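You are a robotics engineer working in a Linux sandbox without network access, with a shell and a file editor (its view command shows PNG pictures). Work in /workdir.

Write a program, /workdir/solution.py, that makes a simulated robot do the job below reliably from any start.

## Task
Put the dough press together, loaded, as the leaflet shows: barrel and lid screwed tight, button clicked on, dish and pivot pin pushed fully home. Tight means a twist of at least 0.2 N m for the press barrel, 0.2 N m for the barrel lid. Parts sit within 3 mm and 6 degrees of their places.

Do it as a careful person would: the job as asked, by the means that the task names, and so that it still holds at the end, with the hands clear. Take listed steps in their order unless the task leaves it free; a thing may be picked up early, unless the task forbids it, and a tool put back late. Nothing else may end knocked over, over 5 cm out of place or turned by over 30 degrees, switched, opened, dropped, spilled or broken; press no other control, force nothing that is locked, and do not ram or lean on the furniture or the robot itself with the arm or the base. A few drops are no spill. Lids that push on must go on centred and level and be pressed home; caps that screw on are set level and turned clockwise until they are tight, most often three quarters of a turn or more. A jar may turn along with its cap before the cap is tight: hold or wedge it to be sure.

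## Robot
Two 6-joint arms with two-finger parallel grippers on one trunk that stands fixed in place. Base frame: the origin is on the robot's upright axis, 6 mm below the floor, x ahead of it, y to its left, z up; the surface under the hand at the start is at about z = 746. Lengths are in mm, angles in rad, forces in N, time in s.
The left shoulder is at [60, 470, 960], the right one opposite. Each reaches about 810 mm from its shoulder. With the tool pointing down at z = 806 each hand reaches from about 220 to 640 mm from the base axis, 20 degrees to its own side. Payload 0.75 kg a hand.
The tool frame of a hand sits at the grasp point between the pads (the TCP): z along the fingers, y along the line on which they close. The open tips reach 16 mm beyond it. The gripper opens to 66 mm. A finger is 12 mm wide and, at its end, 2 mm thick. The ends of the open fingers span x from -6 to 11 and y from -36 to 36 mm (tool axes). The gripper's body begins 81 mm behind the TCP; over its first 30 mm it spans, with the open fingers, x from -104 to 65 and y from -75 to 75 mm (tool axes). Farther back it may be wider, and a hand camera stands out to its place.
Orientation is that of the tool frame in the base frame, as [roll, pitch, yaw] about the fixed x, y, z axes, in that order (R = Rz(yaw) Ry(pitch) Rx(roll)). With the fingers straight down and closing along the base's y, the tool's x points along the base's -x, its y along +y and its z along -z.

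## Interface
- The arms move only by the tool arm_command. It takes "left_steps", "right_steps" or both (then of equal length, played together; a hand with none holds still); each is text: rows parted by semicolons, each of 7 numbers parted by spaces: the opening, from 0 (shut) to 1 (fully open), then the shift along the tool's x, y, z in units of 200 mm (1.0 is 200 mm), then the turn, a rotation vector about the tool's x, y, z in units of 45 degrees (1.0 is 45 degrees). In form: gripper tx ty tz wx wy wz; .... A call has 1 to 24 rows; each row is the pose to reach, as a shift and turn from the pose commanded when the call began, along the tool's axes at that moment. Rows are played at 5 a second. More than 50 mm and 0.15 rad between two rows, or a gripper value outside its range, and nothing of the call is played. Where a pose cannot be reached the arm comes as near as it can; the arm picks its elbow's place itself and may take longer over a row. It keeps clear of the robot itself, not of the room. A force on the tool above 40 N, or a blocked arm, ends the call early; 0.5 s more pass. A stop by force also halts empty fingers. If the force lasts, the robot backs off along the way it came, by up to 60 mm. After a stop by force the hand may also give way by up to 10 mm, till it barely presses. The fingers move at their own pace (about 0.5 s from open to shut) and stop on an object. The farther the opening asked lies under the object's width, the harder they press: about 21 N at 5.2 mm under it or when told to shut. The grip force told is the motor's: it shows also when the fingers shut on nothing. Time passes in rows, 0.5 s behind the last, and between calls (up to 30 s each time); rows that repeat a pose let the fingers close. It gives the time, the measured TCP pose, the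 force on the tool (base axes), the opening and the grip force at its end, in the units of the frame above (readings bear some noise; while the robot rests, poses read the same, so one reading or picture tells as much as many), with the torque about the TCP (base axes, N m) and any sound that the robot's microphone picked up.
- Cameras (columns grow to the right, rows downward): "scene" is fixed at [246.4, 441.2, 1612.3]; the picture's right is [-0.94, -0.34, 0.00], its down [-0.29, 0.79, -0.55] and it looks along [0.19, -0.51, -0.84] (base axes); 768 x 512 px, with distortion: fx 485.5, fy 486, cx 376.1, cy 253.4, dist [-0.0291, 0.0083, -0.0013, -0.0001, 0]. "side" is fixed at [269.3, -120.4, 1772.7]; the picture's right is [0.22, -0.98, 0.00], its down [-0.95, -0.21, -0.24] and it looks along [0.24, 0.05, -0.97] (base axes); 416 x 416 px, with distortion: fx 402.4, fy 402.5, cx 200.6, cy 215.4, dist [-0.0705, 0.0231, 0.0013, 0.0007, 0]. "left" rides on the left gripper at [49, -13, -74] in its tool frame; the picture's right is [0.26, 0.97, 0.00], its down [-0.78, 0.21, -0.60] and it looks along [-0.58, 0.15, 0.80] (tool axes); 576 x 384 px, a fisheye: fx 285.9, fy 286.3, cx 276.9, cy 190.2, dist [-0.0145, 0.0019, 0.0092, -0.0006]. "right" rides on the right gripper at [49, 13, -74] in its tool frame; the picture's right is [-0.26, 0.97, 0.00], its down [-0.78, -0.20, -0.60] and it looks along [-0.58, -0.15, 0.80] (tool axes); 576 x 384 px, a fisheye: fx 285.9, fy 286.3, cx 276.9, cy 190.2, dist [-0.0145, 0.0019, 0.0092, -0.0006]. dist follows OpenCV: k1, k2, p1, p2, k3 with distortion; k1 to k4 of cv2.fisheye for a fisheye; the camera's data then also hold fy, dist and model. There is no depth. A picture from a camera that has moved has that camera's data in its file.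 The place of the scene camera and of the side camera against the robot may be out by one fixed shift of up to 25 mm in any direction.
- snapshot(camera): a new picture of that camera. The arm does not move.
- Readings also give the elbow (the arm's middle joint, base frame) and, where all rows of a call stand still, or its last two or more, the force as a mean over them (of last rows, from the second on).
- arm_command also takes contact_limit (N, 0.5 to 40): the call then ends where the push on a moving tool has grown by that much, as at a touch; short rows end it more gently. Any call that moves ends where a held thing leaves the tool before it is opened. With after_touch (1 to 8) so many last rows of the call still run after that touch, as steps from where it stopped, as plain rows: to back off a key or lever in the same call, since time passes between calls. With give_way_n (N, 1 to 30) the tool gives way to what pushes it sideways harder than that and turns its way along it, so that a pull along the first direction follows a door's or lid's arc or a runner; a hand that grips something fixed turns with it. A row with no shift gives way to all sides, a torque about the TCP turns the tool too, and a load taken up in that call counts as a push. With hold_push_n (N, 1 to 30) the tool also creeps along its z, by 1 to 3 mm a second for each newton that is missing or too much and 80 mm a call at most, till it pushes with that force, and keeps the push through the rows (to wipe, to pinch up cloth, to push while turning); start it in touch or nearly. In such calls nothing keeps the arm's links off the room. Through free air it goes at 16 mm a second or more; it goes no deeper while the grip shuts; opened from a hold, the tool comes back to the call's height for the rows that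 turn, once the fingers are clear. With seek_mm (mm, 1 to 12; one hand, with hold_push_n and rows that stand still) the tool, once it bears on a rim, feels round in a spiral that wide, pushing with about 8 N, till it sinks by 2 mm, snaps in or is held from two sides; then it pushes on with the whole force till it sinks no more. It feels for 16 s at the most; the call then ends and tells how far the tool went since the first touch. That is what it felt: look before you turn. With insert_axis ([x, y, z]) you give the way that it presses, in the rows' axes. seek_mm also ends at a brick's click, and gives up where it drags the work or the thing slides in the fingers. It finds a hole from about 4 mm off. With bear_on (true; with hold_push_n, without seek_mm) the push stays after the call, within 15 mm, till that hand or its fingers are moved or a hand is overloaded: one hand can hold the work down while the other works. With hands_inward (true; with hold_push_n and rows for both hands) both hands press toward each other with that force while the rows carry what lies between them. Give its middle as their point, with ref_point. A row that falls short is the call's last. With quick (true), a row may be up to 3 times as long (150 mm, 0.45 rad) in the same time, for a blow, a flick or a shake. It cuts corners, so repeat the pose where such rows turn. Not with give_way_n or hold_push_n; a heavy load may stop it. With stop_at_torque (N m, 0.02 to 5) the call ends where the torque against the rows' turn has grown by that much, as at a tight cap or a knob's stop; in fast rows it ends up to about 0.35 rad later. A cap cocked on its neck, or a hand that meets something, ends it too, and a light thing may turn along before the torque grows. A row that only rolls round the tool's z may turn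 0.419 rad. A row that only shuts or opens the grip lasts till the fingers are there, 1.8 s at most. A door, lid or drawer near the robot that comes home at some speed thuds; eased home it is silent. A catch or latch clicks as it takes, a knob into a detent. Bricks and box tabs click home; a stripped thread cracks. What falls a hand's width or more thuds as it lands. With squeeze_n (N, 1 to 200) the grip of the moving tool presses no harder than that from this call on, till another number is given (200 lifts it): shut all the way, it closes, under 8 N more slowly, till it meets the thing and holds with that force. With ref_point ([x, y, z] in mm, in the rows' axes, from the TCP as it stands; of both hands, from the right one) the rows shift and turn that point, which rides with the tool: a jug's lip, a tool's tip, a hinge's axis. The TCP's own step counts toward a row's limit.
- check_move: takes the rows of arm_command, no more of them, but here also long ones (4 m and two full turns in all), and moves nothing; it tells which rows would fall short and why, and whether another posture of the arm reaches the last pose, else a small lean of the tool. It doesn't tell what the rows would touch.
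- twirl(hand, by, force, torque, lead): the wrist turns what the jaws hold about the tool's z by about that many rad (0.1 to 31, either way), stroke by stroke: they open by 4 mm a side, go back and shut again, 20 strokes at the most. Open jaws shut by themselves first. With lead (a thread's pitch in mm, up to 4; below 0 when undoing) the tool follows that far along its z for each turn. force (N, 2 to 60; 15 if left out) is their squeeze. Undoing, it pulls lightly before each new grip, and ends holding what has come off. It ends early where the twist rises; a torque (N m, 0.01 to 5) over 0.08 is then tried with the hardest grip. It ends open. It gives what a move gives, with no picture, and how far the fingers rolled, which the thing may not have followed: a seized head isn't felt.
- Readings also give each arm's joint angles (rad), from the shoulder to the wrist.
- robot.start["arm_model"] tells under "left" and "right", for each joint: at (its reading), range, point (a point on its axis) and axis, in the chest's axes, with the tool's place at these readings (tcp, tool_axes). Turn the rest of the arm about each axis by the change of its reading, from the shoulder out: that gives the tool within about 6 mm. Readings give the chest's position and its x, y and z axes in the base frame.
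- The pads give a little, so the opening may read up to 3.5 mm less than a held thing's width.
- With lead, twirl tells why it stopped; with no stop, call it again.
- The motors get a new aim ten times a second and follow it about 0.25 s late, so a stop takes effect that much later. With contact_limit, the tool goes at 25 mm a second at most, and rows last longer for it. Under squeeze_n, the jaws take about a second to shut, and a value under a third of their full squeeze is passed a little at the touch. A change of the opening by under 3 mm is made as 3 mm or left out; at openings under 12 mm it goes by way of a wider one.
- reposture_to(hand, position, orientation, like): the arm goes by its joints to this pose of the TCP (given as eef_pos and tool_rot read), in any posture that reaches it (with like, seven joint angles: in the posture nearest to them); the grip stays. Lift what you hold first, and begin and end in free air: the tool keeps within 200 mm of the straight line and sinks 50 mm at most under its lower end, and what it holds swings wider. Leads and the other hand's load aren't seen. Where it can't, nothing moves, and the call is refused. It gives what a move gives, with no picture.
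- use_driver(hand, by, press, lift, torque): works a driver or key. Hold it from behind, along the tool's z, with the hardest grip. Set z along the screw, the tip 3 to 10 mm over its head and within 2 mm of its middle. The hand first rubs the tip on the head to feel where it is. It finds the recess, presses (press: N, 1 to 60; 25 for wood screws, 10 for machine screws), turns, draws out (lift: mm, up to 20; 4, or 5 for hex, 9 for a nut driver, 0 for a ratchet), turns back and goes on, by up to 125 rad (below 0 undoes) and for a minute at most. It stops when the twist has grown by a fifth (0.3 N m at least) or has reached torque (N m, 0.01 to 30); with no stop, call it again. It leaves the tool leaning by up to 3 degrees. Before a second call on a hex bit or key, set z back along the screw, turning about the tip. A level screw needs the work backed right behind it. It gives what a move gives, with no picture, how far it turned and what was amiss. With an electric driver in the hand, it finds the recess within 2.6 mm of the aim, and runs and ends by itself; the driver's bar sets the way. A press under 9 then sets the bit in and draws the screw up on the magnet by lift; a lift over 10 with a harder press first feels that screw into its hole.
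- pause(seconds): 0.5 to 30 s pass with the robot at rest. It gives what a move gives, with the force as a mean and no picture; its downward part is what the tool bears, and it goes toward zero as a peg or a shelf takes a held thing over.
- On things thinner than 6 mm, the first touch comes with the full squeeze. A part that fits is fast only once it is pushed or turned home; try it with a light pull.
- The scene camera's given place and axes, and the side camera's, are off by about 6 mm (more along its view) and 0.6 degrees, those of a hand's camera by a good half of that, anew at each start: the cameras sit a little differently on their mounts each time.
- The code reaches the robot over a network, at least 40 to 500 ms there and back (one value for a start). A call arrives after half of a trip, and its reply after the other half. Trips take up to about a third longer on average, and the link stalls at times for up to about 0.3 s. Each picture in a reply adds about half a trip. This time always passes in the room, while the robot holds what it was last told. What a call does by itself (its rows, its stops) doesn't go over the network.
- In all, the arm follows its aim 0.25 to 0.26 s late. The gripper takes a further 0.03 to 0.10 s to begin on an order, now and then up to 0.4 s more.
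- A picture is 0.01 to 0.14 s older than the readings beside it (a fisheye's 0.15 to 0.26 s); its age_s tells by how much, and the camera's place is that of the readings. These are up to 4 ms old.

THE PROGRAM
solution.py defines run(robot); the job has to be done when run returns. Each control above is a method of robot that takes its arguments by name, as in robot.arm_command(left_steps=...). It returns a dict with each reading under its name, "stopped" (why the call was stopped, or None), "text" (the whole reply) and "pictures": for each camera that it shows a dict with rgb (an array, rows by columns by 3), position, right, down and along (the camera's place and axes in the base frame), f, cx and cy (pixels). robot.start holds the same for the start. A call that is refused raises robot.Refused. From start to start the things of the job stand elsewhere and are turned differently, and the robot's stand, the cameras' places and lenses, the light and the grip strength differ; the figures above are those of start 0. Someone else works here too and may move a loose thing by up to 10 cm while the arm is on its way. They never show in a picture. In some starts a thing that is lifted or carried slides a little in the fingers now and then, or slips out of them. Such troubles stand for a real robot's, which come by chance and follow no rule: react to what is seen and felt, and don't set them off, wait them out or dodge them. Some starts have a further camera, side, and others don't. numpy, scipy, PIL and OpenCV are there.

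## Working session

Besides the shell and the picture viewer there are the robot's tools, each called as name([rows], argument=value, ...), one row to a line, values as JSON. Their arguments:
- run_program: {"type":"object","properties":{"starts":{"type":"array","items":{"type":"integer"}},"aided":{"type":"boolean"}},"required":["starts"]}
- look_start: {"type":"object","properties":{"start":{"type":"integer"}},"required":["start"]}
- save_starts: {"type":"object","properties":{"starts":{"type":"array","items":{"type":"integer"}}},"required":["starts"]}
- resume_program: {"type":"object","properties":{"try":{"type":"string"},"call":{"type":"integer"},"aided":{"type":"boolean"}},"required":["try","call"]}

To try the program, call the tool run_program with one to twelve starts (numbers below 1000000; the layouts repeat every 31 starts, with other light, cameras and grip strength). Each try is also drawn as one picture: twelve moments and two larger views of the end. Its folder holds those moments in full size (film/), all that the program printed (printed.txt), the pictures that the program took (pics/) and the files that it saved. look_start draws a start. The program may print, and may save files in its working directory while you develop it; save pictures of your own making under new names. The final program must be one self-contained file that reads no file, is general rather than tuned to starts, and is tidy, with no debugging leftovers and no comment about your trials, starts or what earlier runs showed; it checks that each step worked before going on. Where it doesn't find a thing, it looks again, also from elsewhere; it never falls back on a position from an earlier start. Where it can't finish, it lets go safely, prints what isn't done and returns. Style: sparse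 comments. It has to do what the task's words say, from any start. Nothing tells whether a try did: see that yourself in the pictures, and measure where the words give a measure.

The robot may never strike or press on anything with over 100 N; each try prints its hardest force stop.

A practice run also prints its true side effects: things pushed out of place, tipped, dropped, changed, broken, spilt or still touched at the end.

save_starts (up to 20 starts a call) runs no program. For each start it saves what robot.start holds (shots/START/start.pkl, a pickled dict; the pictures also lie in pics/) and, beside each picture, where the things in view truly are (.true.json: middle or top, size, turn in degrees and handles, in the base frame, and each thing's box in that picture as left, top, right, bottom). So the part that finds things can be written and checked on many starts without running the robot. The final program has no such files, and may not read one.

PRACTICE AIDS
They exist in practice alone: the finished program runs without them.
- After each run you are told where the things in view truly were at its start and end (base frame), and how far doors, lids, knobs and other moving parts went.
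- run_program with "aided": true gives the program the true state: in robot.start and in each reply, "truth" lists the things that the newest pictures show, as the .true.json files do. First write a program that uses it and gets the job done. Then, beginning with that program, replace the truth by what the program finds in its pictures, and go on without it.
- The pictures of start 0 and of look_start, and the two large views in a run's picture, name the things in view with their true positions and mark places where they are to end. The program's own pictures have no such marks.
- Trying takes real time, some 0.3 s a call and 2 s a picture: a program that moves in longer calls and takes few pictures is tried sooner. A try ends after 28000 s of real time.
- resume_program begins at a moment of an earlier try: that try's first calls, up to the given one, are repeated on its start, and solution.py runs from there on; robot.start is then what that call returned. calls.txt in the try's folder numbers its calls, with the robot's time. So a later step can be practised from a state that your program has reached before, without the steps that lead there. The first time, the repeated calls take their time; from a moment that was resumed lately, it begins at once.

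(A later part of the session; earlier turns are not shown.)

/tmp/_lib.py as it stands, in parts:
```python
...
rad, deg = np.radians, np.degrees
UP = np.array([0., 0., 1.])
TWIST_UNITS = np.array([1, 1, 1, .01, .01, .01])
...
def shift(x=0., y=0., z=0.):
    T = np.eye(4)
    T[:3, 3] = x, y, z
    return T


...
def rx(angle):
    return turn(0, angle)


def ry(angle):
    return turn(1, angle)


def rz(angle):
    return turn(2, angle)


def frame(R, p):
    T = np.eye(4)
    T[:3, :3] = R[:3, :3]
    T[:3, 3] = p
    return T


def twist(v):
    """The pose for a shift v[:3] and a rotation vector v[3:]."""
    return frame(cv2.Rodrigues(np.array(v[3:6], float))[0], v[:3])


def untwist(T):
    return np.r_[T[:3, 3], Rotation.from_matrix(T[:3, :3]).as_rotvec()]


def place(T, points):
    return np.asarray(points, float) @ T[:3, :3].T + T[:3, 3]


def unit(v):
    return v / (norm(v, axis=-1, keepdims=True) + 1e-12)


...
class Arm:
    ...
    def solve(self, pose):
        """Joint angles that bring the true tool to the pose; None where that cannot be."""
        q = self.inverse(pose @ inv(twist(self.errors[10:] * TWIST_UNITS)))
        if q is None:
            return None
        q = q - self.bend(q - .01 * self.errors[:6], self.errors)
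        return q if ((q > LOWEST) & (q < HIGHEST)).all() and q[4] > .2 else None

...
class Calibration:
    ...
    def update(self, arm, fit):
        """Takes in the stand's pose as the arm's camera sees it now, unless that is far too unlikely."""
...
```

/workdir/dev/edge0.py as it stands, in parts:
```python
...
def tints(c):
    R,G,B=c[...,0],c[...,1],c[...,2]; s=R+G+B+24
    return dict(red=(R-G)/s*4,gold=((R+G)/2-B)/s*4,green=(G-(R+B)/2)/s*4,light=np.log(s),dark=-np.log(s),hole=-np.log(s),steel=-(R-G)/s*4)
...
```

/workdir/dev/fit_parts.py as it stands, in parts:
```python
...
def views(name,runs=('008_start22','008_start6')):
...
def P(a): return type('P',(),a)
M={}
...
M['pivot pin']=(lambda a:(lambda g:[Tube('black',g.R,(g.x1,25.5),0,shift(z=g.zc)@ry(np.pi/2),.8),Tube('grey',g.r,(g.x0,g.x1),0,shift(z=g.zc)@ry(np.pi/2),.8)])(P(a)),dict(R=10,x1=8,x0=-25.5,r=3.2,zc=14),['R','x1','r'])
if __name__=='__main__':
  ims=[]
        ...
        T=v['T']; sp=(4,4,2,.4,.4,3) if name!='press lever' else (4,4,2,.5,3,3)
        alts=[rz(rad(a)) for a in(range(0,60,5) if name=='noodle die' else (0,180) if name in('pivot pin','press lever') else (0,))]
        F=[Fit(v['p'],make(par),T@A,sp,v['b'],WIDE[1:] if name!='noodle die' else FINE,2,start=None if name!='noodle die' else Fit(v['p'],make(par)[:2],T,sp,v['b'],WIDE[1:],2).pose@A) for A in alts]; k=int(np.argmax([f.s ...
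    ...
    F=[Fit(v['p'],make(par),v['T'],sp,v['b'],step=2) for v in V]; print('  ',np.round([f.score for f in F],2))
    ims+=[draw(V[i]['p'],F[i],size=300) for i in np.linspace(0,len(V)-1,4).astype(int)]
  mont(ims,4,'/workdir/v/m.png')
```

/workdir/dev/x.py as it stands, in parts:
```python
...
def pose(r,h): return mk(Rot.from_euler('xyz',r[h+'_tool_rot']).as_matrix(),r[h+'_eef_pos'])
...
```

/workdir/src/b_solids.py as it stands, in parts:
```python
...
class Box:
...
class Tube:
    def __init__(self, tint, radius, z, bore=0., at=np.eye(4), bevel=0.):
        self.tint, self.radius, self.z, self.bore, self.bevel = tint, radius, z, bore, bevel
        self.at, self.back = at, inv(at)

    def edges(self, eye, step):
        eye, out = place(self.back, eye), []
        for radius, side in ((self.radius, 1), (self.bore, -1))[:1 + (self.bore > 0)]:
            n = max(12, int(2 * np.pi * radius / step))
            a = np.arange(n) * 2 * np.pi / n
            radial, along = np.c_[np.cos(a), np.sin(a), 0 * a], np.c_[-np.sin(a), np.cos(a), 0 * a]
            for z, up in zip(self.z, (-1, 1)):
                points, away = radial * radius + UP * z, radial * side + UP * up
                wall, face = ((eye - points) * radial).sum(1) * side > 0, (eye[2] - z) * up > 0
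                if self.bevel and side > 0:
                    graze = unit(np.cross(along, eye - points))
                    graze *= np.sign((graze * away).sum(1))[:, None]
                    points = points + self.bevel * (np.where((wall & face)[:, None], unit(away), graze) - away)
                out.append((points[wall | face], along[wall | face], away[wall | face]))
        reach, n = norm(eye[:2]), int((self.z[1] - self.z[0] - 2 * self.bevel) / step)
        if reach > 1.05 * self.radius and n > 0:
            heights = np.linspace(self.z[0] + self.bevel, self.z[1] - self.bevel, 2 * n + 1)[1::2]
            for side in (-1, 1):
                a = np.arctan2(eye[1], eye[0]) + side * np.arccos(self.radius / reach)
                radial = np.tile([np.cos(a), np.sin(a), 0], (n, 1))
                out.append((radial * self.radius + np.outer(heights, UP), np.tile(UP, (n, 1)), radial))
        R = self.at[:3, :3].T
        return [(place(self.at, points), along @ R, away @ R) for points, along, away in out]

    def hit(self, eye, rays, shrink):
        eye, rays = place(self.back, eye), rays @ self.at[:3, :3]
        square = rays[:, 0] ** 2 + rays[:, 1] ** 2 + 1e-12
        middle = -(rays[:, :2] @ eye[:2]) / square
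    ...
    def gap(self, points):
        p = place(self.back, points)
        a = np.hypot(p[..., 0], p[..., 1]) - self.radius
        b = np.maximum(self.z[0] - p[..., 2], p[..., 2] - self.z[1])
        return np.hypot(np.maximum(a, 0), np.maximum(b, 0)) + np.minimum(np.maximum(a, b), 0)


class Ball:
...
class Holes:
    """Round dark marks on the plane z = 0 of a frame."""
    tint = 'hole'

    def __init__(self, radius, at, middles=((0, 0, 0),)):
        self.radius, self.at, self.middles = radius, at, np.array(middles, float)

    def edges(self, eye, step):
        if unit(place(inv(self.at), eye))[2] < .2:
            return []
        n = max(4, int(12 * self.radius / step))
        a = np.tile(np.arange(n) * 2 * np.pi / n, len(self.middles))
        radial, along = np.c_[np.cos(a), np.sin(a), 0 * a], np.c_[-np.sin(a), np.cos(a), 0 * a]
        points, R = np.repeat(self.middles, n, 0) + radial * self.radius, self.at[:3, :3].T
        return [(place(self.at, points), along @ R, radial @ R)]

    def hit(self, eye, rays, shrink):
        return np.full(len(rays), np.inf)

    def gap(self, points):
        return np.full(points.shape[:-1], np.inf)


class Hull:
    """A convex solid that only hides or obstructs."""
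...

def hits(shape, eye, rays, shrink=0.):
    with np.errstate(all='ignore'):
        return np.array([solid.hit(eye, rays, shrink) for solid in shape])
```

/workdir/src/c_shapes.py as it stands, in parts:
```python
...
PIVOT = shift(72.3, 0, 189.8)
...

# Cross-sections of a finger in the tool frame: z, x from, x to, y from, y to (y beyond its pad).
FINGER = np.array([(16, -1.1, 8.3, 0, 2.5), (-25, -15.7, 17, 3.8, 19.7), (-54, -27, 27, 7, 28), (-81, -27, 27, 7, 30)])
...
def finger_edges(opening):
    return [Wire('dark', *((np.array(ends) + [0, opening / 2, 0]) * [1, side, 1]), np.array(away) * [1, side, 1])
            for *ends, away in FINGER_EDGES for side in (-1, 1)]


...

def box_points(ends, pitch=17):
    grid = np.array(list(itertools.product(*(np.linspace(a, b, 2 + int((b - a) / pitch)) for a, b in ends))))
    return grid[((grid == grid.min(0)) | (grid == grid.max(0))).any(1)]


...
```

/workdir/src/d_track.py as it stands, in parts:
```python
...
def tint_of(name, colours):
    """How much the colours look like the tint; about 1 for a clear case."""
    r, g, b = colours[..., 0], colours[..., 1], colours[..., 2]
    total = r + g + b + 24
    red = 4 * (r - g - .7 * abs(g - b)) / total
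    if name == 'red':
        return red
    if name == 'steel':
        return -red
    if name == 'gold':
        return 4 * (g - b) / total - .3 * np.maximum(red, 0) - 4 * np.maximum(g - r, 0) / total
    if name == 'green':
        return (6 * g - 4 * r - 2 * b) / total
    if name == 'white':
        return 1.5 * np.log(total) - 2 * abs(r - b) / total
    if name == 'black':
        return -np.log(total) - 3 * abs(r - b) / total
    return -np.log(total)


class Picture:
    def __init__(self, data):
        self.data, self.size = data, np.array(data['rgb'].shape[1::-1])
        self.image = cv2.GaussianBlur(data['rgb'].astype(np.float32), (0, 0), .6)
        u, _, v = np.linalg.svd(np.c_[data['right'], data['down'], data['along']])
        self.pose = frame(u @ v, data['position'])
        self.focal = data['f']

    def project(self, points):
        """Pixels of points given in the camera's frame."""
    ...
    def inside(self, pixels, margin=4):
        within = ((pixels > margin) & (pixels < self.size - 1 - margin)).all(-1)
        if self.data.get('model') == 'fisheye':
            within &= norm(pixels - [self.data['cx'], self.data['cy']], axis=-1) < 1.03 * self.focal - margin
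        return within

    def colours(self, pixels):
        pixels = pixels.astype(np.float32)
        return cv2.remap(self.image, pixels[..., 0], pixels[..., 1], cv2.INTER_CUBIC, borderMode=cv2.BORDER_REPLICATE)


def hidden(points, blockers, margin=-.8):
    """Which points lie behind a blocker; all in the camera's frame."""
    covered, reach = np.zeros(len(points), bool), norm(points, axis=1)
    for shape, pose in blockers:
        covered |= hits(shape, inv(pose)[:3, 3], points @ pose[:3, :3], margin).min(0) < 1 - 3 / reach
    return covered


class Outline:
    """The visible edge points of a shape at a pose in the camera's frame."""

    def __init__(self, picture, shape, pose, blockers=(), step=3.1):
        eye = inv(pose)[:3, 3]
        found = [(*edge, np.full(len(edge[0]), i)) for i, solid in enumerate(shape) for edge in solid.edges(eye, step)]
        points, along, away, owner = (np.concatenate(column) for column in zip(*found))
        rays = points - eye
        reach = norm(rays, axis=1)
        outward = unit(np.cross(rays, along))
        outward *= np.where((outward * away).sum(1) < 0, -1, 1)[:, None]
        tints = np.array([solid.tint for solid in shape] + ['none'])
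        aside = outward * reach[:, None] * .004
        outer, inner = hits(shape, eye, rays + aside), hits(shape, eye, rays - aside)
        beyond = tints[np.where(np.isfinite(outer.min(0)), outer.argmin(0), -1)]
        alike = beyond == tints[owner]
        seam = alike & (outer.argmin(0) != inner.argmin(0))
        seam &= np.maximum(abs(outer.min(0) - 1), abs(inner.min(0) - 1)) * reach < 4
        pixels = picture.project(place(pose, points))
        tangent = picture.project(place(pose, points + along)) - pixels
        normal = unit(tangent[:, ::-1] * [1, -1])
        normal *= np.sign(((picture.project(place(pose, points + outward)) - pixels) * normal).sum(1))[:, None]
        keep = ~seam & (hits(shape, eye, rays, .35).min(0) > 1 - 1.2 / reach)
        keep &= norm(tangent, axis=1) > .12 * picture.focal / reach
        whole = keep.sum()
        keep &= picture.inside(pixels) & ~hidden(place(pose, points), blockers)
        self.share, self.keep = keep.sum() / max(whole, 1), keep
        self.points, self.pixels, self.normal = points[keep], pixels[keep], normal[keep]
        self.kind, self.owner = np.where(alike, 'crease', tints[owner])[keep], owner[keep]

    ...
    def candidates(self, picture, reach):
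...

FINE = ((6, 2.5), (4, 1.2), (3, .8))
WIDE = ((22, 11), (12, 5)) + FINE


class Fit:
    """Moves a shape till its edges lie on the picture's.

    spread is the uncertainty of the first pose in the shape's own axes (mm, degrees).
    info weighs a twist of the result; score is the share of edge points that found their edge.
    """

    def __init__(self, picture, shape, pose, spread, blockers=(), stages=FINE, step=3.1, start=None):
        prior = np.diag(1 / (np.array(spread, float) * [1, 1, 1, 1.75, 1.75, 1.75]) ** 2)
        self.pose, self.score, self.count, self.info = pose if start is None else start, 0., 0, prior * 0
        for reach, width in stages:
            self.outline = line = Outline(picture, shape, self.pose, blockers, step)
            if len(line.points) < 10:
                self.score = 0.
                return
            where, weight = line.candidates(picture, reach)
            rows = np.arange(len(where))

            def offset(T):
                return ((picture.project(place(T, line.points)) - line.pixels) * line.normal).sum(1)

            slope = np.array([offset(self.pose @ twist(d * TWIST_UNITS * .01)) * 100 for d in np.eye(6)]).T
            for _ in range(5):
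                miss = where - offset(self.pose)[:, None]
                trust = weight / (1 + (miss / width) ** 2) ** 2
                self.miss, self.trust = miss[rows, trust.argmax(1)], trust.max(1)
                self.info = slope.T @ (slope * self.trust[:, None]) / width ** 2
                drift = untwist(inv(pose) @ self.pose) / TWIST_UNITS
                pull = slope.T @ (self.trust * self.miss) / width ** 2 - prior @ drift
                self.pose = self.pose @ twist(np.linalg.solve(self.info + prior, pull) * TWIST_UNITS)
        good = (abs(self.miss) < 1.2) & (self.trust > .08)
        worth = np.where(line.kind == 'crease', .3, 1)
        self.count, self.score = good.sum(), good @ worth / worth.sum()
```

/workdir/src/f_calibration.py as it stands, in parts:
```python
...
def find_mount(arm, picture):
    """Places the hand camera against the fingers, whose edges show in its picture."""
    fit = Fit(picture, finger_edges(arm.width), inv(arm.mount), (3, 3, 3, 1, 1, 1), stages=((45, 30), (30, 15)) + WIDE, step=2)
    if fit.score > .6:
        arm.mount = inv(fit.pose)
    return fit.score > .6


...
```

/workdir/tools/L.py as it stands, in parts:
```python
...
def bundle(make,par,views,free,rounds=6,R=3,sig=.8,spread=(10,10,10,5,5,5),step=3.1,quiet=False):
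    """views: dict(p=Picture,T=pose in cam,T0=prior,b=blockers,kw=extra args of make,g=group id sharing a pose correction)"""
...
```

View /workdir/v/m.png

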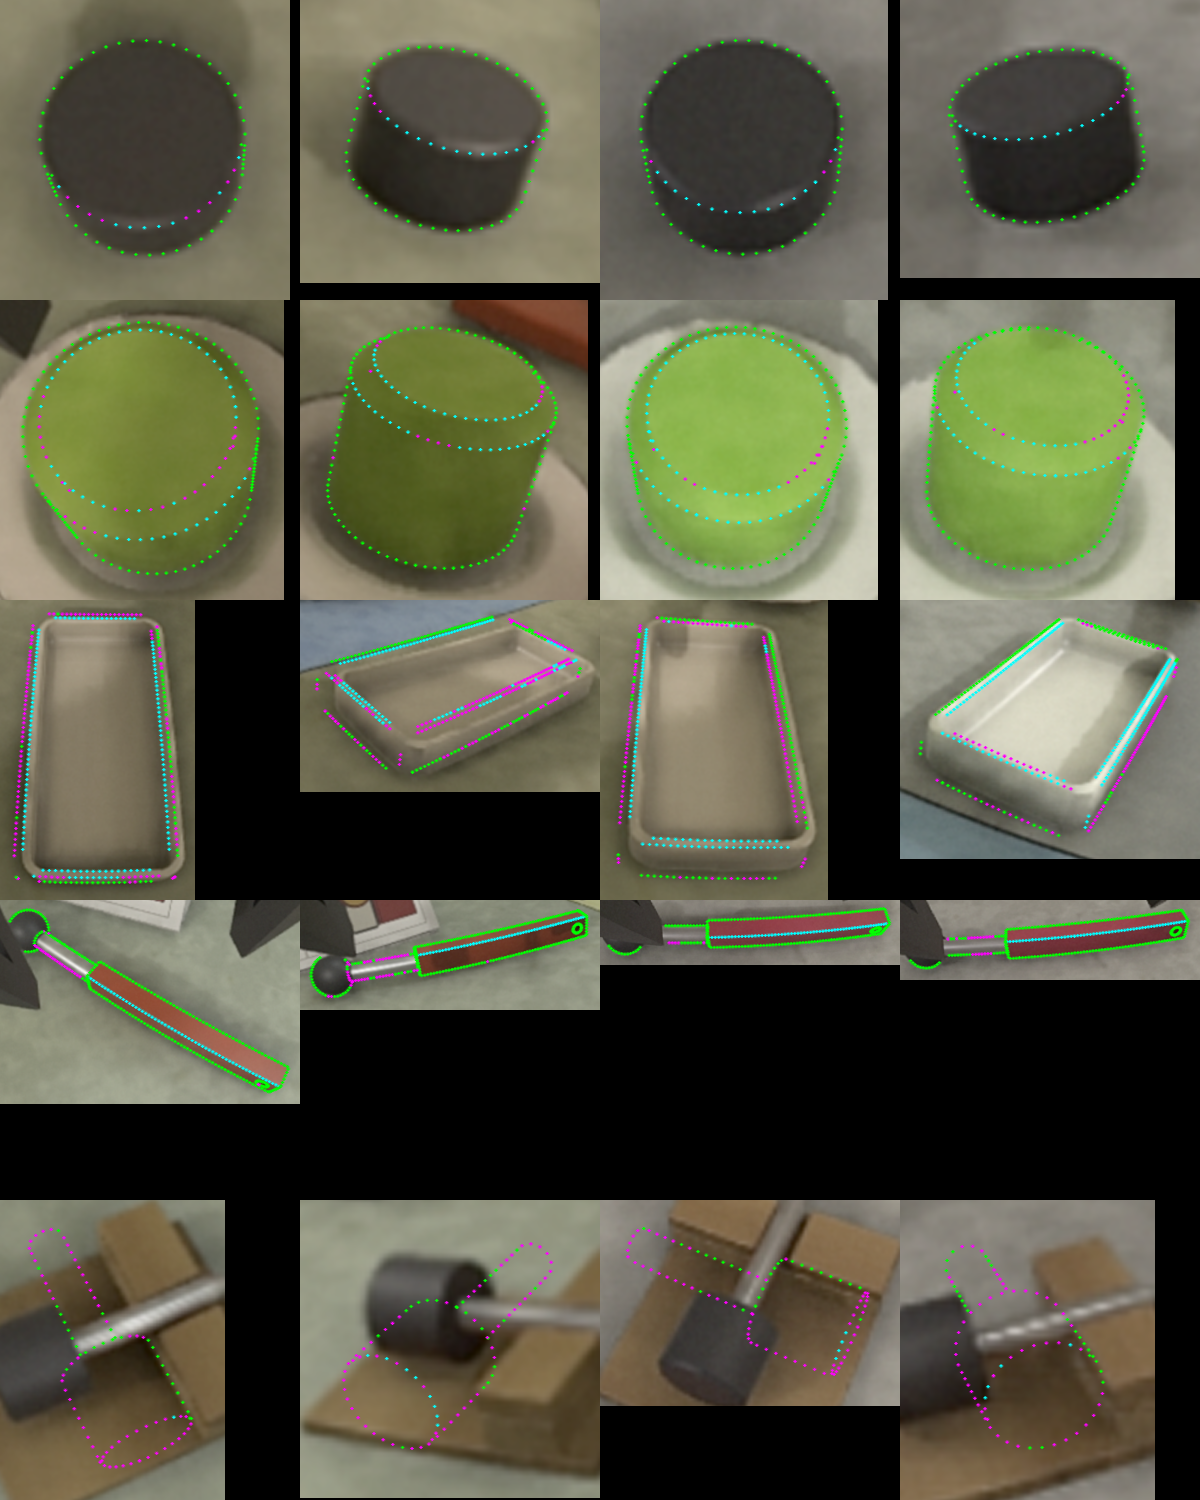

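```bash
cd /workdir; python3 - <<'E'
s=open('src/b_solids.py').read()
s=s.replace('''def hits(shape''','''class Rim:
    """A level, rounded rectangular edge; side 1 has its face inside, side -1 outside."""

    def __init__(self, tint, half, corner, z, side=1, up=1):
        self.tint, self.side, self.up, self.inner, self.corner, self.z = tint, side, up, np.array(half) - corner, corner, z

    def edges(self, eye, step):
        out = []
        for quarter in range(4):
            (a, b), R = self.inner[::1 - 2 * (quarter % 2)], rz(quarter * np.pi / 2)[:3, :3].T
            n, m = int(2 * b / step) + 1, int(1.6 * self.corner / step) + 1
            angle = np.r_[np.zeros(n), (np.arange(m) + .5) / m * np.pi / 2]
            radial = np.c_[np.cos(angle), np.sin(angle), 0 * angle]
            middle = np.c_[0 * angle + a, np.r_[np.linspace(-b, b, n), np.full(m, b)], 0 * angle + self.z]
            out.append(((middle + radial * self.corner) @ R, np.cross(UP, radial) @ R, (radial * self.side + UP * self.up) @ R))
        return out

    hit, gap = Holes.hit, Holes.gap


def hits(shape''')
open('src/b_solids.py','w').write(s)
s=open('dev/fit_parts.py').read()
s=s.replace("if __name__=='__main__':","""def dish(a):
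    g=P(a); R=[Rim('white',(g.x,g.y),g.c,g.h,1,0),Rim('white',(g.x-g.w,g.y-g.w),g.c-g.w,g.h,-1,0),Rim('grey',(g.x-g.t,g.y-g.t),g.c-1,g.z0,1,-1)]
    return R+[Hull(np.concatenate([e[0] for r in(R[0],R[2]) for e in r.edges(None,6)]))]
M['catch dish']=(dish,dict(x=27,y=56.5,h=17,w=2.5,c=8,t=2,z0=.5),['x','y','w','c','t','z0'])
def pin(a):
    g=P(a); A=shift(z=g.zc)@ry(np.pi/2)
    return [Tube('black',g.R,(-25.5,g.x1),0,A,.8),Tube('grey',g.r,(g.x1,g.x2),0,A,1),Box('wood',(g.a0,g.a1),(-g.b,g.b),(0,g.c))]+[Box('wood',(g.d0,g.d1),(s*g.e0,s*g.e1),(g.c,g.f)) for s in(-1,1)]
M['pivot pin']=(pin,dict(R=9.8,x1=-8,x2=25.5,r=3,zc=14,a0=-32,a1=27,b=25,c=3,d0=7,d1=21,e0=3.2,e1=25,f=16),['R','x1','x2','r','zc','a0','a1','b','c','d0','d1','e1','f'])
if __name__=='__main__':""")
s=s.replace("(0,180) if name in('pivot pin','press lever')","(90,) if name=='pivot pin'").replace("size=300","size=380")
open('dev/fit_parts.py','w').write(s)
s=open('src/d_track.py').read()
s=s.replace("    if name == 'green':","    if name == 'wood':\n        return 4 * (r - b) / total\n    if name == 'green':")
open('src/d_track.py','w').write(s)
E
python3 dev/fit_parts.py 'catch dish' 'pivot pin'; python3 - <<'E'
import sys; sys.path.insert(0,'/workdir/dev')
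from fit_parts import *
for name,free,up in (('noodle die',['r','z1','hr','a','b','c'],dict(r=24.1,a=5.85,b=11.6,c=17.2)),('barrel lid',['r','z1','b','bv'],{}),('thrust button',['r','bv'],dict(h=16.3)),('plunger',['r','z1','h','r2'],{})):
    make,par,_=M[name]; par.update(up); V=views(name); sp=(4,4,1,.4,.4,3)
    for v in V:
        alts=[shift(x,y)@rz(rad(a)) for x in(-4,0,4) for y in(-4,0,4) for a in range(0,60,6)] if name=='noodle die' else [np.eye(4)]
        F=[Fit(v['p'],make(par),v['T']@A,sp,v['b'],WIDE[1:] if len(alts)==1 else FINE,2) for A in alts]; v['T0']=v['T']@alts[int(np.argmax([f.score for f in F]))]; v['T']=max(F,key=lambda f:f.score).pose
    print(name,end=' '); bundle(make,par,V,free,8,3,.8,sp,2)
E
```

```text
catch dish [(0, 0.9), (0, 0.35), (0, 0.63), (0, 0.91), (0, 0.79), (0, 0.69)]
inl 0.75 x=27.64(0.15) y=56.58(0.30) w=2.69(0.05) c=7.91(0.23) t=1.33(0.15) z0=1.08(0.34)
  z [ 0.11 -1.33 -0.73  0.72  0.68 -1.48] pitch [ 0.12 -0.13 -0.13  0.12  0.63 -0.11]
   [0.92 0.32 0.68 0.94 0.97 0.67]
pivot pin [(0, 0.69), (0, 0.85), (0, 0.76), (0, 0.84)]
inl 0.83 R=9.74(0.13) x1=-8.43(0.19) x2=25.67(0.40) r=1.48(0.10) zc=14.54(0.20) a0=-32.39(0.14) a1=27.77(0.32) b=25.24(0.16) c=2.98(0.20) d0=7.89(0.22) d1=21.68(0.29) e1=25.18(0.18) f=15.35(0.21)
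  z [ 0.89 -0.9  -0.03 -0.95] pitch [ 0.11  0.16 -0.03  0.28]
   [0.88 0.82 0.8  0.9 ]
noodle die inl 0.89 r=23.69(0.09) z1=3.80(0.20) hr=1.12(0.02) a=5.73(0.09) b=11.45(0.07) c=17.16(0.07)
barrel lid inl 0.86 r=28.69(0.12) z1=6.56(0.27) b=6.47(0.15) bv=0.74(0.34)
thrust button inl 0.91 r=13.78(0.08) bv=0.65(0.25)
plunger inl 0.86 r=24.82(0.10) z1=7.26(0.19) h=57.20(0.43) r2=6.02(0.06)
```

View /workdir/v/m.png

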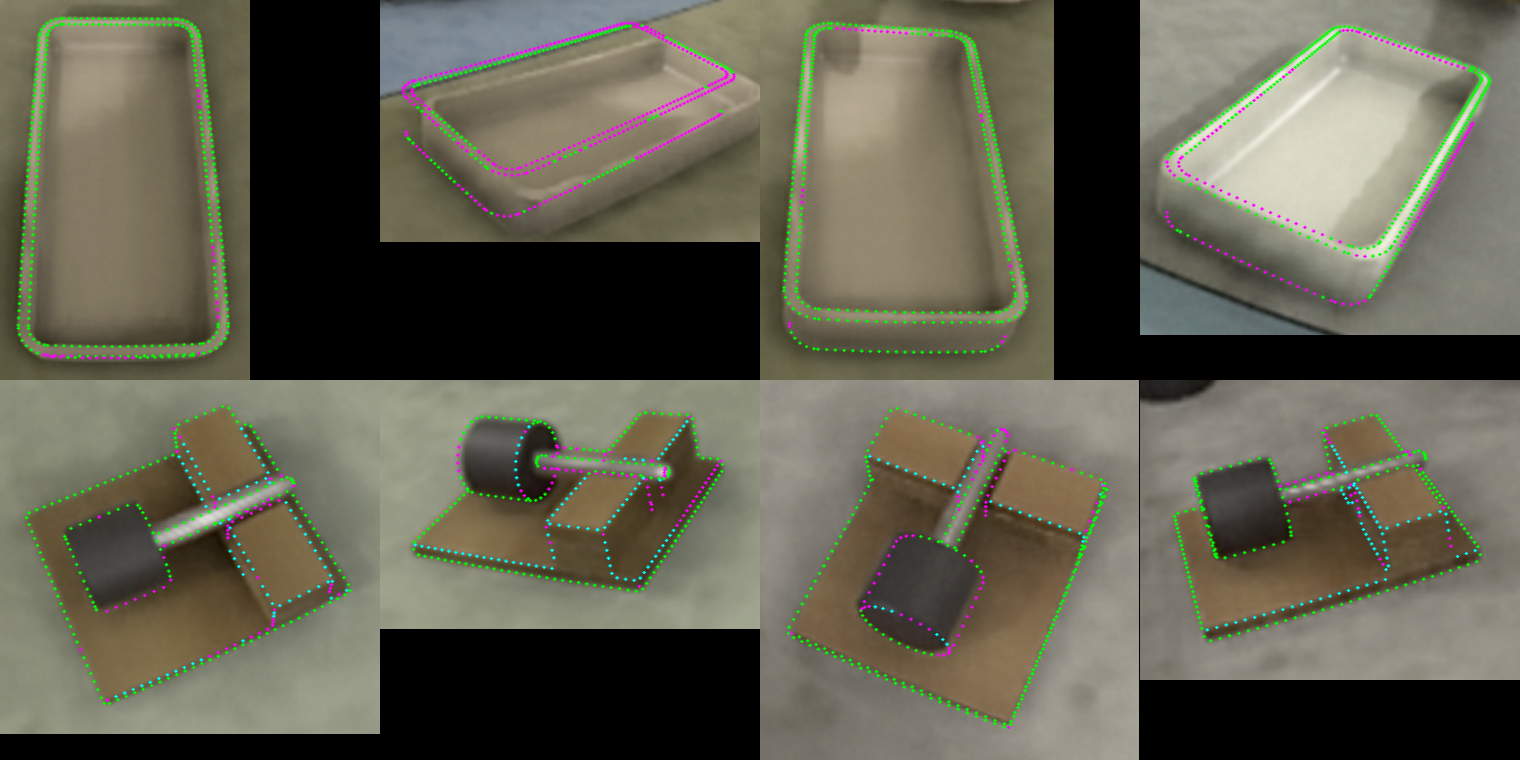

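```bash
cd /workdir
sed -n 1,60p runs/006_start9/solution.py; cut -c1-220 runs/006_start9/printed.txt | head -30
```

```text
import sys; sys.path.insert(0,'/workdir/dev')
from x import *
def run(robot):
    x=X(robot); tt=x.truth
    st=tt['dough press stand']; z0=st['foot_top_z'][0]
    S=mk(rz(rad(st['yaw'])),st['centre'][:2]+[z0])
    park={h:tool((300,-SG[h]*380,1080),0,0) for h in SG}
    for h in SG: x.joint(h,park[h])
    h='right'
    for p in ((650,-60,900),(650,-10,880),(640,20,890)):
        T=tool(p,0,25)
        x.joint(h,tool((560,-200,1030),0,25)); x.joint(h,T); x.show(h); x.snap(h,'leaf')
    x.joint(h,tool((560,-200,1030),0,25)); x.joint(h,park[h])
    h='left'
    c=(S@[51,5,186,1])[:3]+[9,3,-5]
    G=tool(c,st['yaw']-180,0)
    x.joint(h,tr(0,0,70)@G); x.snap(h); x.line(h,G,step=15,hold=3); x.show(h,'at'); x.snap(h)
    x.line(h,G,g=0,hold=6); x.show(h,'shut')
    def tell():
        x.snap('side'); t=x.truth['dough press stand']; print('    ',t['centre'],t['yaw'],t['tilt'],t['foot_top_z'])
    tell()
    for k in range(1,6):
        x.line(h,tr(0,0,10*k)@G,step=5,hold=3); x.show(h,'lift'); tell()
    G2=tr(0,0,50)@G@mk(rz(rad(45)))
    x.line(h,G2,astep=.06,hold=3); x.show(h,'turn'); tell(); x.snap('scene')
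    G2=tr(-40,50,0)@G2
    x.line(h,G2,step=10,hold=3); x.show(h,'move'); tell()
    x.line(h,tr(0,0,-50)@G2,step=5,hold=3); x.show(h,'down'); tell()
    x.line(h,x.cmd[h],g=1,hold=4); x.line(h,tr(0,0,40)@G2); tell(); x.snap('scene')
    x.save()
no ik [650. -60. 900.]
 right t 7.0 pos [ 555.9 -200.5 1031.6] err [-4.1 -0.5  1.6] rot [ 0.56  1.22 -0.07] F [-9.7, -7.1, -3.5] M [-0.02, 0.18, -0.05] w 66.1 0.0
no ik [650. -10. 880.]
 right t 8.3 pos [ 558.1 -199.4 1032.3] err [-1.9  0.6  2.3] rot [ 0.66  0.76 -0.08] F [-5.0, -4.4, 0.1] M [-0.04, 0.2, -0.05] w 66.1 0.0
no ik [640.  20. 890.]
 right t 9.7 pos [ 558.1 -199.4 1032.3] err [-1.9  0.6  2.3] rot [ 0.66  0.76 -0.08] F [-4.8, -3.1, -0.5] M [-0.02, 0.21, -0.01] w 66.1 0.0
at left t 18.9 pos [337.7  25.6 936.9] err [-1.1  -1.55  7.9 ] rot [-0.63 -0.14  0.  ] F [0.6, -2.1, 3.0] M [0.14, 0.12, 0.0] w 66.1 0.0
shut left t 21.6 pos [338.   27.3 934.5] err [-0.8   0.15  5.5 ] rot [-0.24 -0.2  -0.28] F [-5.8, 9.5, 0.7] M [0.13, -0.12, -0.13] w 27.5 27.8
     [381.0, 22.0, 851.0] 172.0 0 [748.0, 954.0]
lift left t 23.9 pos [337.9  27.2 934.5] err [-0.9   0.05 -4.5 ] rot [ 0.36  0.24 -0.69] F [-0.3, -1.9, -5.2] M [0.48, 0.04, -0.15] w 27.4 28.8
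     [381.0, 22.0, 851.0] 172.0 0 [748.0, 954.0]
lift left t 26.2 pos [337.2  29.1 935.5] err [ -1.6    1.95 -13.5 ] rot [ 1.43  0.83 -0.98] F [-8.6, 12.6, -15.9] M [-0.03, -0.32, -0.26] w 27.2 27.7
     [380.0, 24.0, 852.0] 172.0 0 [748.0, 955.0]
lift left t 28.5 pos [336.8  30.6 937.7] err [ -2.     3.45 -21.3 ] rot [ 2.24  1.17 -1.  ] F [-8.0, 12.8, -20.2] M [-0.09, -0.25, -0.23] w 27.0 27.6
     [379.0, 25.0, 853.0] 173.0 1 [748.0, 957.0]
lift left t 30.8 pos [337.6  30.8 946.9] err [ -1.2    3.65 -22.1 ] rot [ 2.43  1.38 -0.55] F [-7.3, 11.3, -21.6] M [0.06, -0.23, -0.06] w 27.0 28.1
     [374.0, 27.0, 857.0] 173.0 4 [748.0, 967.0]
lift left t 33.1 pos [337.6  31.1 954.9] err [ -1.2    3.95 -24.1 ] rot [ 2.63  1.53 -0.44] F [-8.9, 15.1, -24.0] M [0.01, -0.14, -0.05] w 27.0 27.8
     [369.0, 28.0, 861.0] 173.0 8 [747.0, 975.0]
turn left t 37.6 pos [343.2  32.4 961.9] err [  4.4    5.25 -17.1 ] rot [2.35 0.73 2.87] F [-1.5, 6.7, -8.8] M [0.19, -0.19, 0.46] w 29.9 27.8
     [377.0, 9.0, 851.0] 143.0 0 [748.0, 954.0]
move left t 41.1 pos [300.6  75.9 961.8] err [  1.8   -1.25 -17.2 ] rot [ 1.64  0.97 -0.38] F [8.6, -10.9, -4.4] M [0.2, -0.2, -0.24] w 27.4 28.4
     [329.0, 38.0, 851.0] 128.0 0 [748.0, 954.0]
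down left t 45.0 pos [301.2  74.2 949.4] err [ 2.4  -2.95 20.4 ] rot [-2.05 -1.27 -0.72] F [0.7, 0.4, 17.7] M [0.42, -0.07, -0.1] w 27.5 28.1
     [329.0, 38.0, 851.0] 128.0 0 [748.0, 954.0]
     [329.0, 38.0, 851.0] 128.0 0 [748.0, 954.0]
```

```bash
cd /workdir; python3 - <<'E'
s=open('src/b_solids.py').read()
# Tube and Holes lose their own frames; Placed takes that over
s=s.replace('''    def __init__(self, tint, radius, z, bore=0., at=np.eye(4), bevel=0.):
        self.tint, self.radius, self.z, self.bore, self.bevel = tint, radius, z, bore, bevel
        self.at, self.back = at, inv(at)

    def edges(self, eye, step):
        eye, out = place(self.back, eye), []
''','''    def __init__(self, tint, radius, z, bore=0., bevel=0.):
        self.tint, self.radius, self.z, self.bore, self.bevel = tint, radius, z, bore, bevel

    def edges(self, eye, step):
        out = []
''')
s=s.replace('''        R = self.at[:3, :3].T
        return [(place(self.at, points), along @ R, away @ R) for points, along, away in out]

    def hit(self, eye, rays, shrink):
        eye, rays = place(self.back, eye), rays @ self.at[:3, :3]
''','''        return out

    def hit(self, eye, rays, shrink):
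''')
s=s.replace('''        p = place(self.back, points)
        a = np.hypot(p[..., 0], p[..., 1]) - self.radius
        b = np.maximum(self.z[0] - p[..., 2], p[..., 2] - self.z[1])
''','''        a = np.hypot(points[..., 0], points[..., 1]) - self.radius
        b = np.maximum(self.z[0] - points[..., 2], points[..., 2] - self.z[1])
''')
s=s.replace('''    """Round dark marks on the plane z = 0 of a frame."""''','''    """Round dark marks on the plane z = 0."""''')
s=s.replace('''    def __init__(self, radius, at, middles=((0, 0, 0),)):
        self.radius, self.at, self.middles = radius, at, np.array(middles, float)''','''    def __init__(self, radius, middles=((0, 0, 0),)):
        self.radius, self.middles = radius, np.array(middles, float)''')
s=s.replace("if unit(place(inv(self.at), eye))[2] < .2:","if unit(eye)[2] < .2:")
s=s.replace('''        points, R = np.repeat(self.middles, n, 0) + radial * self.radius, self.at[:3, :3].T
        return [(place(self.at, points), along @ R, radial @ R)]''','''        return [(np.repeat(self.middles, n, 0) + radial * self.radius, along, radial)]''')
s=s.replace('''def hits(shape''','''class Placed:
    def __init__(self, solid, at):
        self.solid, self.tint, self.at, self.back = solid, solid.tint, at, inv(at)

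    def edges(self, eye, step):
        R = self.at[:3, :3].T
        return [(place(self.at, points), along @ R, away @ R)
                for points, along, away in self.solid.edges(place(self.back, eye), step)]

    def hit(self, eye, rays, shrink):
        return self.solid.hit(place(self.back, eye), rays @ self.at[:3, :3], shrink)

    def gap(self, points):
        return self.solid.gap(place(self.back, points))


def placed(shape, at):
    return [Placed(solid, at) for solid in shape]


def circle(count, radius, z=0.):
    a = np.arange(count) * 2 * np.pi / count
    return np.c_[radius * np.cos(a), radius * np.sin(a), 0 * a + z]


def hits(shape''')
open('src/b_solids.py','w').write(s)

s=open('src/c_shapes.py').read()
a=s.index('PIVOT ='); b=s.index('# Cross-sections')
s=s[:a]+'''PIVOT = shift(72.3, 0, 193.5)
STAND = [Box('red', (-60, 105), (-75, 65), (3.7, 13), 1), Box('red', (56.8, 89.8), (-12.95, 12.95), (13, 175.4), 1),
         Box('red', (58.5, 90.1), (7, 13.4), (175.4, 205.8)), Box('red', (58.5, 90.1), (-7, -13.4), (175.4, 205.8)),
         Box('red', (81, 91.3), (-7, 7), (175.4, 204.2)), Box('red', (30, 56.8), (-10.9, 10.9), (44.7, 61)),
         Tube('red', 32, (50.3, 61.2), 20), Tube('steel', 24.35, (61.2, 69.1), 19.75),
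         Box('red', (-34, -31), (-71, 42), (13, 16.5)), Box('red', (31, 34), (-71, 42), (13, 16.5)),
         Box('red', (-31, 31), (36.8, 42.3), (13, 21.5)),
         *(Placed(Holes(3.7), PIVOT @ shift(y=-13.4 * side) @ rx(side * np.pi / 2)) for side in (-1, 1))]

DISH = [Rim('white', (27.6, 56.6), 7.9, 17, 1, 0), Rim('white', (24.9, 53.9), 5.2, 17, -1, 0), Rim('grey', (26.3, 55.3), 6.9, 1, 1, -1)]
DISH.append(Hull(np.concatenate([edge[0] for rim in DISH[::2] for edge in rim.edges(None, 6)])))
DIE = [Tube('grey', 23.8, (3.8, 14.4), bevel=.6), Tube('grey', 19, (0, 3.8)),
       Placed(Holes(1.15, np.concatenate([circle(max(1, 6 * i), 5.75 * i) for i in range(4)])), shift(z=14.4))]
BARREL = [Tube('gold', 28.45, (-38, 38), 25.1, .5)]
DOUGH = [Tube('green', 21.7, (4.5, 36.2)), Tube('green', 17.6, (36.2, 40.2)), Tube('green', 17.6, (0, 4.5))]
PLUNGER = [Tube('white', 24.7, (0, 7.2), bevel=.6), Tube('grey', 6, (7.2, 57), bevel=1.5)]
LID = [Tube('gold', 28.6, (6.8, 19), 6.5, .7), Tube('gold', 24.3, (0, 6.8), 6.5)]
BUTTON = [Tube('black', 13.85, (0, 16.3), bevel=.8)]
LEVER_HOLE = shift(88.2)
LEVER = [Box('red', (-24.2, 96.2), (-6.1, 6.1), (-7.85, 7.85), .6), Placed(Tube('grey', 5.5, (-69, -24.2)), ry(np.pi / 2)),
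         Ball('black', 13.95, (-81.5, 0, 0)),
         *(Placed(Holes(3.45), LEVER_HOLE @ shift(y=-6.1 * side) @ rx(side * np.pi / 2)) for side in (-1, 1))]
PIN = placed([Tube('black', 9.75, (-25.5, -8.4), bevel=.8), Tube('grey', 3, (-8.4, 25.6), bevel=1)], ry(np.pi / 2))
CRADLE = [Box('wood', (-32.4, 27.8), (-25.2, 25.2), (0, 3)), *(Box('wood', (7.9, 21.7), (3.4 * side, 25.2 * side), (3, 15.4)) for side in (-1, 1))]
SAUCER = [Tube('white', 45, (9, 13), 36), Tube('white', 36, (0, 5))]

'''+s[b:]
s=s.replace("def box_points(ends, pitch=17)","def box_points(ends, pitch=20)")
open('src/c_shapes.py','w').write(s)

s=open('src/d_track.py').read()
a=s.index('FINE = ')
s=s[:a]+'''FINE = ((6, 2.5), (4, 1.2), (3, .8))


class Guess:
    """A shape's likely pose in the camera's frame, with its spread (mm, degrees) about a basis fixed in the shape."""

    def __init__(self, shape, pose, spread, basis=np.eye(4), blockers=()):
        self.shape, self.pose, self.basis, self.blockers = shape, pose, basis, blockers
        self.spread = np.array(spread, float) * [1, 1, 1, 1.75, 1.75, 1.75]

    def moved(self, pose, amount):
        return pose @ self.basis @ twist(amount * TWIST_UNITS) @ inv(self.basis)


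class Fit:
    """Moves a shape till its edges lie on the picture's.

    info weighs a twist of the result; score is the share of edge points that found their edge.
    """

    def __init__(self, picture, guess, start=None, stages=FINE):
        prior = np.diag(1 / guess.spread ** 2)
        self.pose, self.score, self.count, self.info = guess.pose if start is None else start, 0., 0, prior * 0
        for reach, width in stages:
            self.outline = line = Outline(picture, guess.shape, self.pose, guess.blockers)
            if len(line.points) < 12:
                return
            where, weight = line.candidates(picture, reach)
            rows = np.arange(len(where))

            def offset(T):
                return ((picture.project(place(T, line.points)) - line.pixels) * line.normal).sum(1)

            slope = np.array([offset(guess.moved(self.pose, d * .01)) * 100 for d in np.eye(6)]).T
            for _ in range(5):
                miss = where - offset(self.pose)[:, None]
                trust = weight / (1 + (miss / width) ** 2) ** 2
                self.miss, self.trust = miss[rows, trust.argmax(1)], trust.max(1)
                self.info = slope.T @ (slope * self.trust[:, None]) / width ** 2
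                drift = untwist(inv(guess.pose @ guess.basis) @ self.pose @ guess.basis) / TWIST_UNITS
                pull = slope.T @ (self.trust * self.miss) / width ** 2 - prior @ drift
                self.pose = guess.moved(self.pose, np.linalg.solve(self.info + prior, pull))
        good = (abs(self.miss) < 1.2) & (self.trust > .08)
        worth = np.where(line.kind == 'crease', .3, 1)
        self.count, self.score = good.sum(), good @ worth / worth.sum()
        self.merit = (worth * np.sqrt(self.trust)).sum() / (worth.sum() + 10)


def search(picture, guess, tries=1500):
    """Draws poses from the guess, narrows in on those whose outline suits the picture, and fits the best."""
    random, leaders, width, best = np.random.default_rng(0), np.zeros((1, 6)), 1.2 * guess.spread, guess.pose
    for stage in range(5):
        line = Outline(picture, guess.shape, best, guess.blockers)
        if len(line.points) < 12:
            break
        some = random.permutation(len(line.points))[:160]
        amounts = leaders[random.integers(len(leaders), size=tries)] + random.normal(size=(tries, 6)) * width
        amounts[:len(leaders)] = leaders
        turns = Rotation.from_rotvec(amounts[:, 3:] / 100).as_matrix()
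        points = place(inv(guess.basis), line.points[some]) @ turns.transpose(0, 2, 1) + amounts[:, None, :3]
        pixels = picture.project(place(guess.pose @ guess.basis, points).astype(np.float32))
        scale = picture.focal / norm(best[:3, 3]) * norm(np.r_[width[:3], width[3:] / 100 * points.std((0, 1)).max()])
        scores = picture.agreement(pixels, line.normal[some], line.kind[some], np.clip(scale / 5, 1.3, 9))
        scores -= .002 * ((amounts / guess.spread) ** 2).sum(1)
        order = np.argsort(-scores)
        leaders, ranked = amounts[order[:25]], pixels[order[:25]]
        best, width, tries = guess.moved(guess.pose, leaders[0]), width * .45, 700
        if scale < 2.5:
            break
    else:
        stage = 5
    starts = [best]
    if stage:
        apart = np.flatnonzero(norm(ranked - ranked[0], axis=2).mean(1) > 2.5)
        starts += [guess.moved(guess.pose, leaders[i]) for i in apart[:1]]
    return max((Fit(picture, guess, start) for start in starts), key=lambda fit: fit.merit)
'''
s=s.replace("self.pose, self.score, self.count, self.info = guess.pose if start is None else start, 0., 0, prior * 0","self.pose, self.info = guess.pose if start is None else start, prior * 0\n        self.score = self.merit = self.count = 0")
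s=s.replace('''    else:
        stage = 5
''','')
s=s.replace("        self.focal = data['f']\n","        self.focal, self.tints = data['f'], {}\n")
s=s.replace('''def hidden(points''','''    def tint(self, name):
        if name not in self.tints:
            self.tints[name] = tint_of(name, self.image)
        return self.tints[name]

    def agreement(self, pixels, normals, kinds, reach):
        """For many outlines at once: how well the picture changes across each, judged reach pixels to either side."""
        total, worth = np.zeros(len(pixels)), 0
        for kind in set(kinds):
            rows, tint = kinds == kind, self.tint(kind)
            aside = normals[rows] * (min(reach, 1.8) if kind == 'hole' else reach)
            inner, outer = (cv2.remap(tint, (pixels[:, rows] + side * aside).astype(np.float32), None, cv2.INTER_LINEAR,
                                      borderMode=cv2.BORDER_REPLICATE) for side in (-1, 1))
            change, weight = inner - outer, {'crease': .25, 'grey': .6}.get(kind, 1)
            change = abs(change) if weight < 1 else change
            total += weight * (np.maximum(change, -.1) / (abs(change) + .25) * self.inside(pixels[:, rows])).sum(1)
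            worth += weight * rows.sum()
        return total / worth


def hidden(points''').replace("BORDER_REPLICATE)\n\n\n    def tint","BORDER_REPLICATE)\n\n    def tint")
s=s.replace('''    def __init__(self, picture, shape, pose, blockers=(), step=3.1):
        eye = inv(pose)[:3, 3]
''','''    def __init__(self, picture, shape, pose, blockers=(), step=None):
        eye = inv(pose)[:3, 3]
        step = step or np.clip(norm(eye) / 60, 1.5, 3.1)
''')
open('src/d_track.py','w').write(s)
s=open('src/f_calibration.py').read()
s=s.replace("    fit = Fit(picture, finger_edges(arm.width), inv(arm.mount), (3, 3, 3, 1, 1, 1), stages=((45, 30), (30, 15)) + WIDE, step=2)\n",
"    guess = Guess(finger_edges(arm.width), inv(arm.mount), (3, 3, 3, 1, 1, 1))\n    fit = Fit(picture, guess, stages=((45, 30), (30, 15), (22, 11), (12, 5)) + FINE)\n")
open('src/f_calibration.py','w').write(s)
E
cat > dev/t_search.py <<'E'
import sys; sys.path.insert(0,'/workdir/dev')
from fit_parts import *
rng=np.random.default_rng(1)
SH={'noodle die':(DIE,np.eye(4)),'press barrel':(BARREL,shift(z=28.7)@ry(np.pi/2)),'barrel lid':(LID,np.eye(4)),'plunger':(PLUNGER,np.eye(4)),'thrust button':(BUTTON,np.eye(4)),'dough roll':(DOUGH,shift(z=5)),'catch dish':(DISH,np.eye(4)),'press lever':(LEVER,shift(z=11)@ry(rad(2.2))),'pivot pin':(placed(PIN,shift(z=14.4))+CRADLE,rz(np.pi/2))}
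for name,(sh,rest) in SH.items():
    out=[];t=time.time();n=0
    for v in views(name):
        P=[];S=[]
        for k in range(6):
            s=3 if name=='noodle die' else 7
            T=v['T']@shift(*rng.normal(size=3)*[s,s,1.5])@rz(rad(rng.normal()*8))@rest
            f=search(v['p'],Guess(sh,T,(s+1,s+1,2,.4,.4,25 if name=='noodle die' else 10),inv(rest),v['b'])); P.append(place(inv(v['T']),f.pose[:3,3])); S.append(f.score); n+=1
        P=np.array(P); out.append('%.1f/%.2f-%.2f'%(norm(P-np.median(P,0),axis=1).max(),min(S),max(S)))
    print(name,'%.2fs'%((time.time()-t)/n),*out)
E
python3 dev/t_search.py
```

```text
noodle die 0.11s 0.2/0.92-0.94 1.4/0.98-0.99 0.3/0.97-0.98 2.0/0.76-0.81 0.8/0.74-0.75
press barrel 0.10s 0.1/0.70-0.73 0.1/0.84-0.85 0.1/0.78-0.81 0.0/0.91-0.93 0.1/0.77-0.78 0.1/0.88-0.90
barrel lid 0.09s 0.1/0.83-0.86 0.5/0.71-0.75 0.1/0.89-0.91 4.9/0.76-0.83 0.8/0.78-0.82
plunger 0.09s 0.1/0.81-0.84 1.0/0.87-0.91 0.2/0.86-0.90 0.4/0.84-0.88
thrust button 0.04s 0.9/0.94-0.95 0.7/0.96-0.98 0.7/0.96-0.99 0.9/0.97-0.99
dough roll 0.09s 0.1/0.93-0.94 0.3/0.95-0.97 0.2/0.94-0.95 0.2/0.93-0.97 0.2/0.95-0.96 0.5/0.94-0.96 0.3/0.95-0.97 0.1/0.95-0.96
catch dish 0.12s 0.0/0.93-0.93 0.6/0.77-0.78 0.1/0.68-0.68 0.1/0.92-0.93 0.0/0.96-0.97 0.4/0.68-0.70
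press lever 0.12s 0.1/0.88-0.90 0.9/0.90-0.92 0.4/0.84-0.85 0.2/0.93-0.94 0.1/0.97-0.97 0.3/0.92-0.93 0.9/0.91-0.92 0.3/0.91-0.91
pivot pin 0.12s 0.2/0.75-0.77 0.7/0.80-0.83 1.1/0.78-0.80 0.5/0.88-0.90
```

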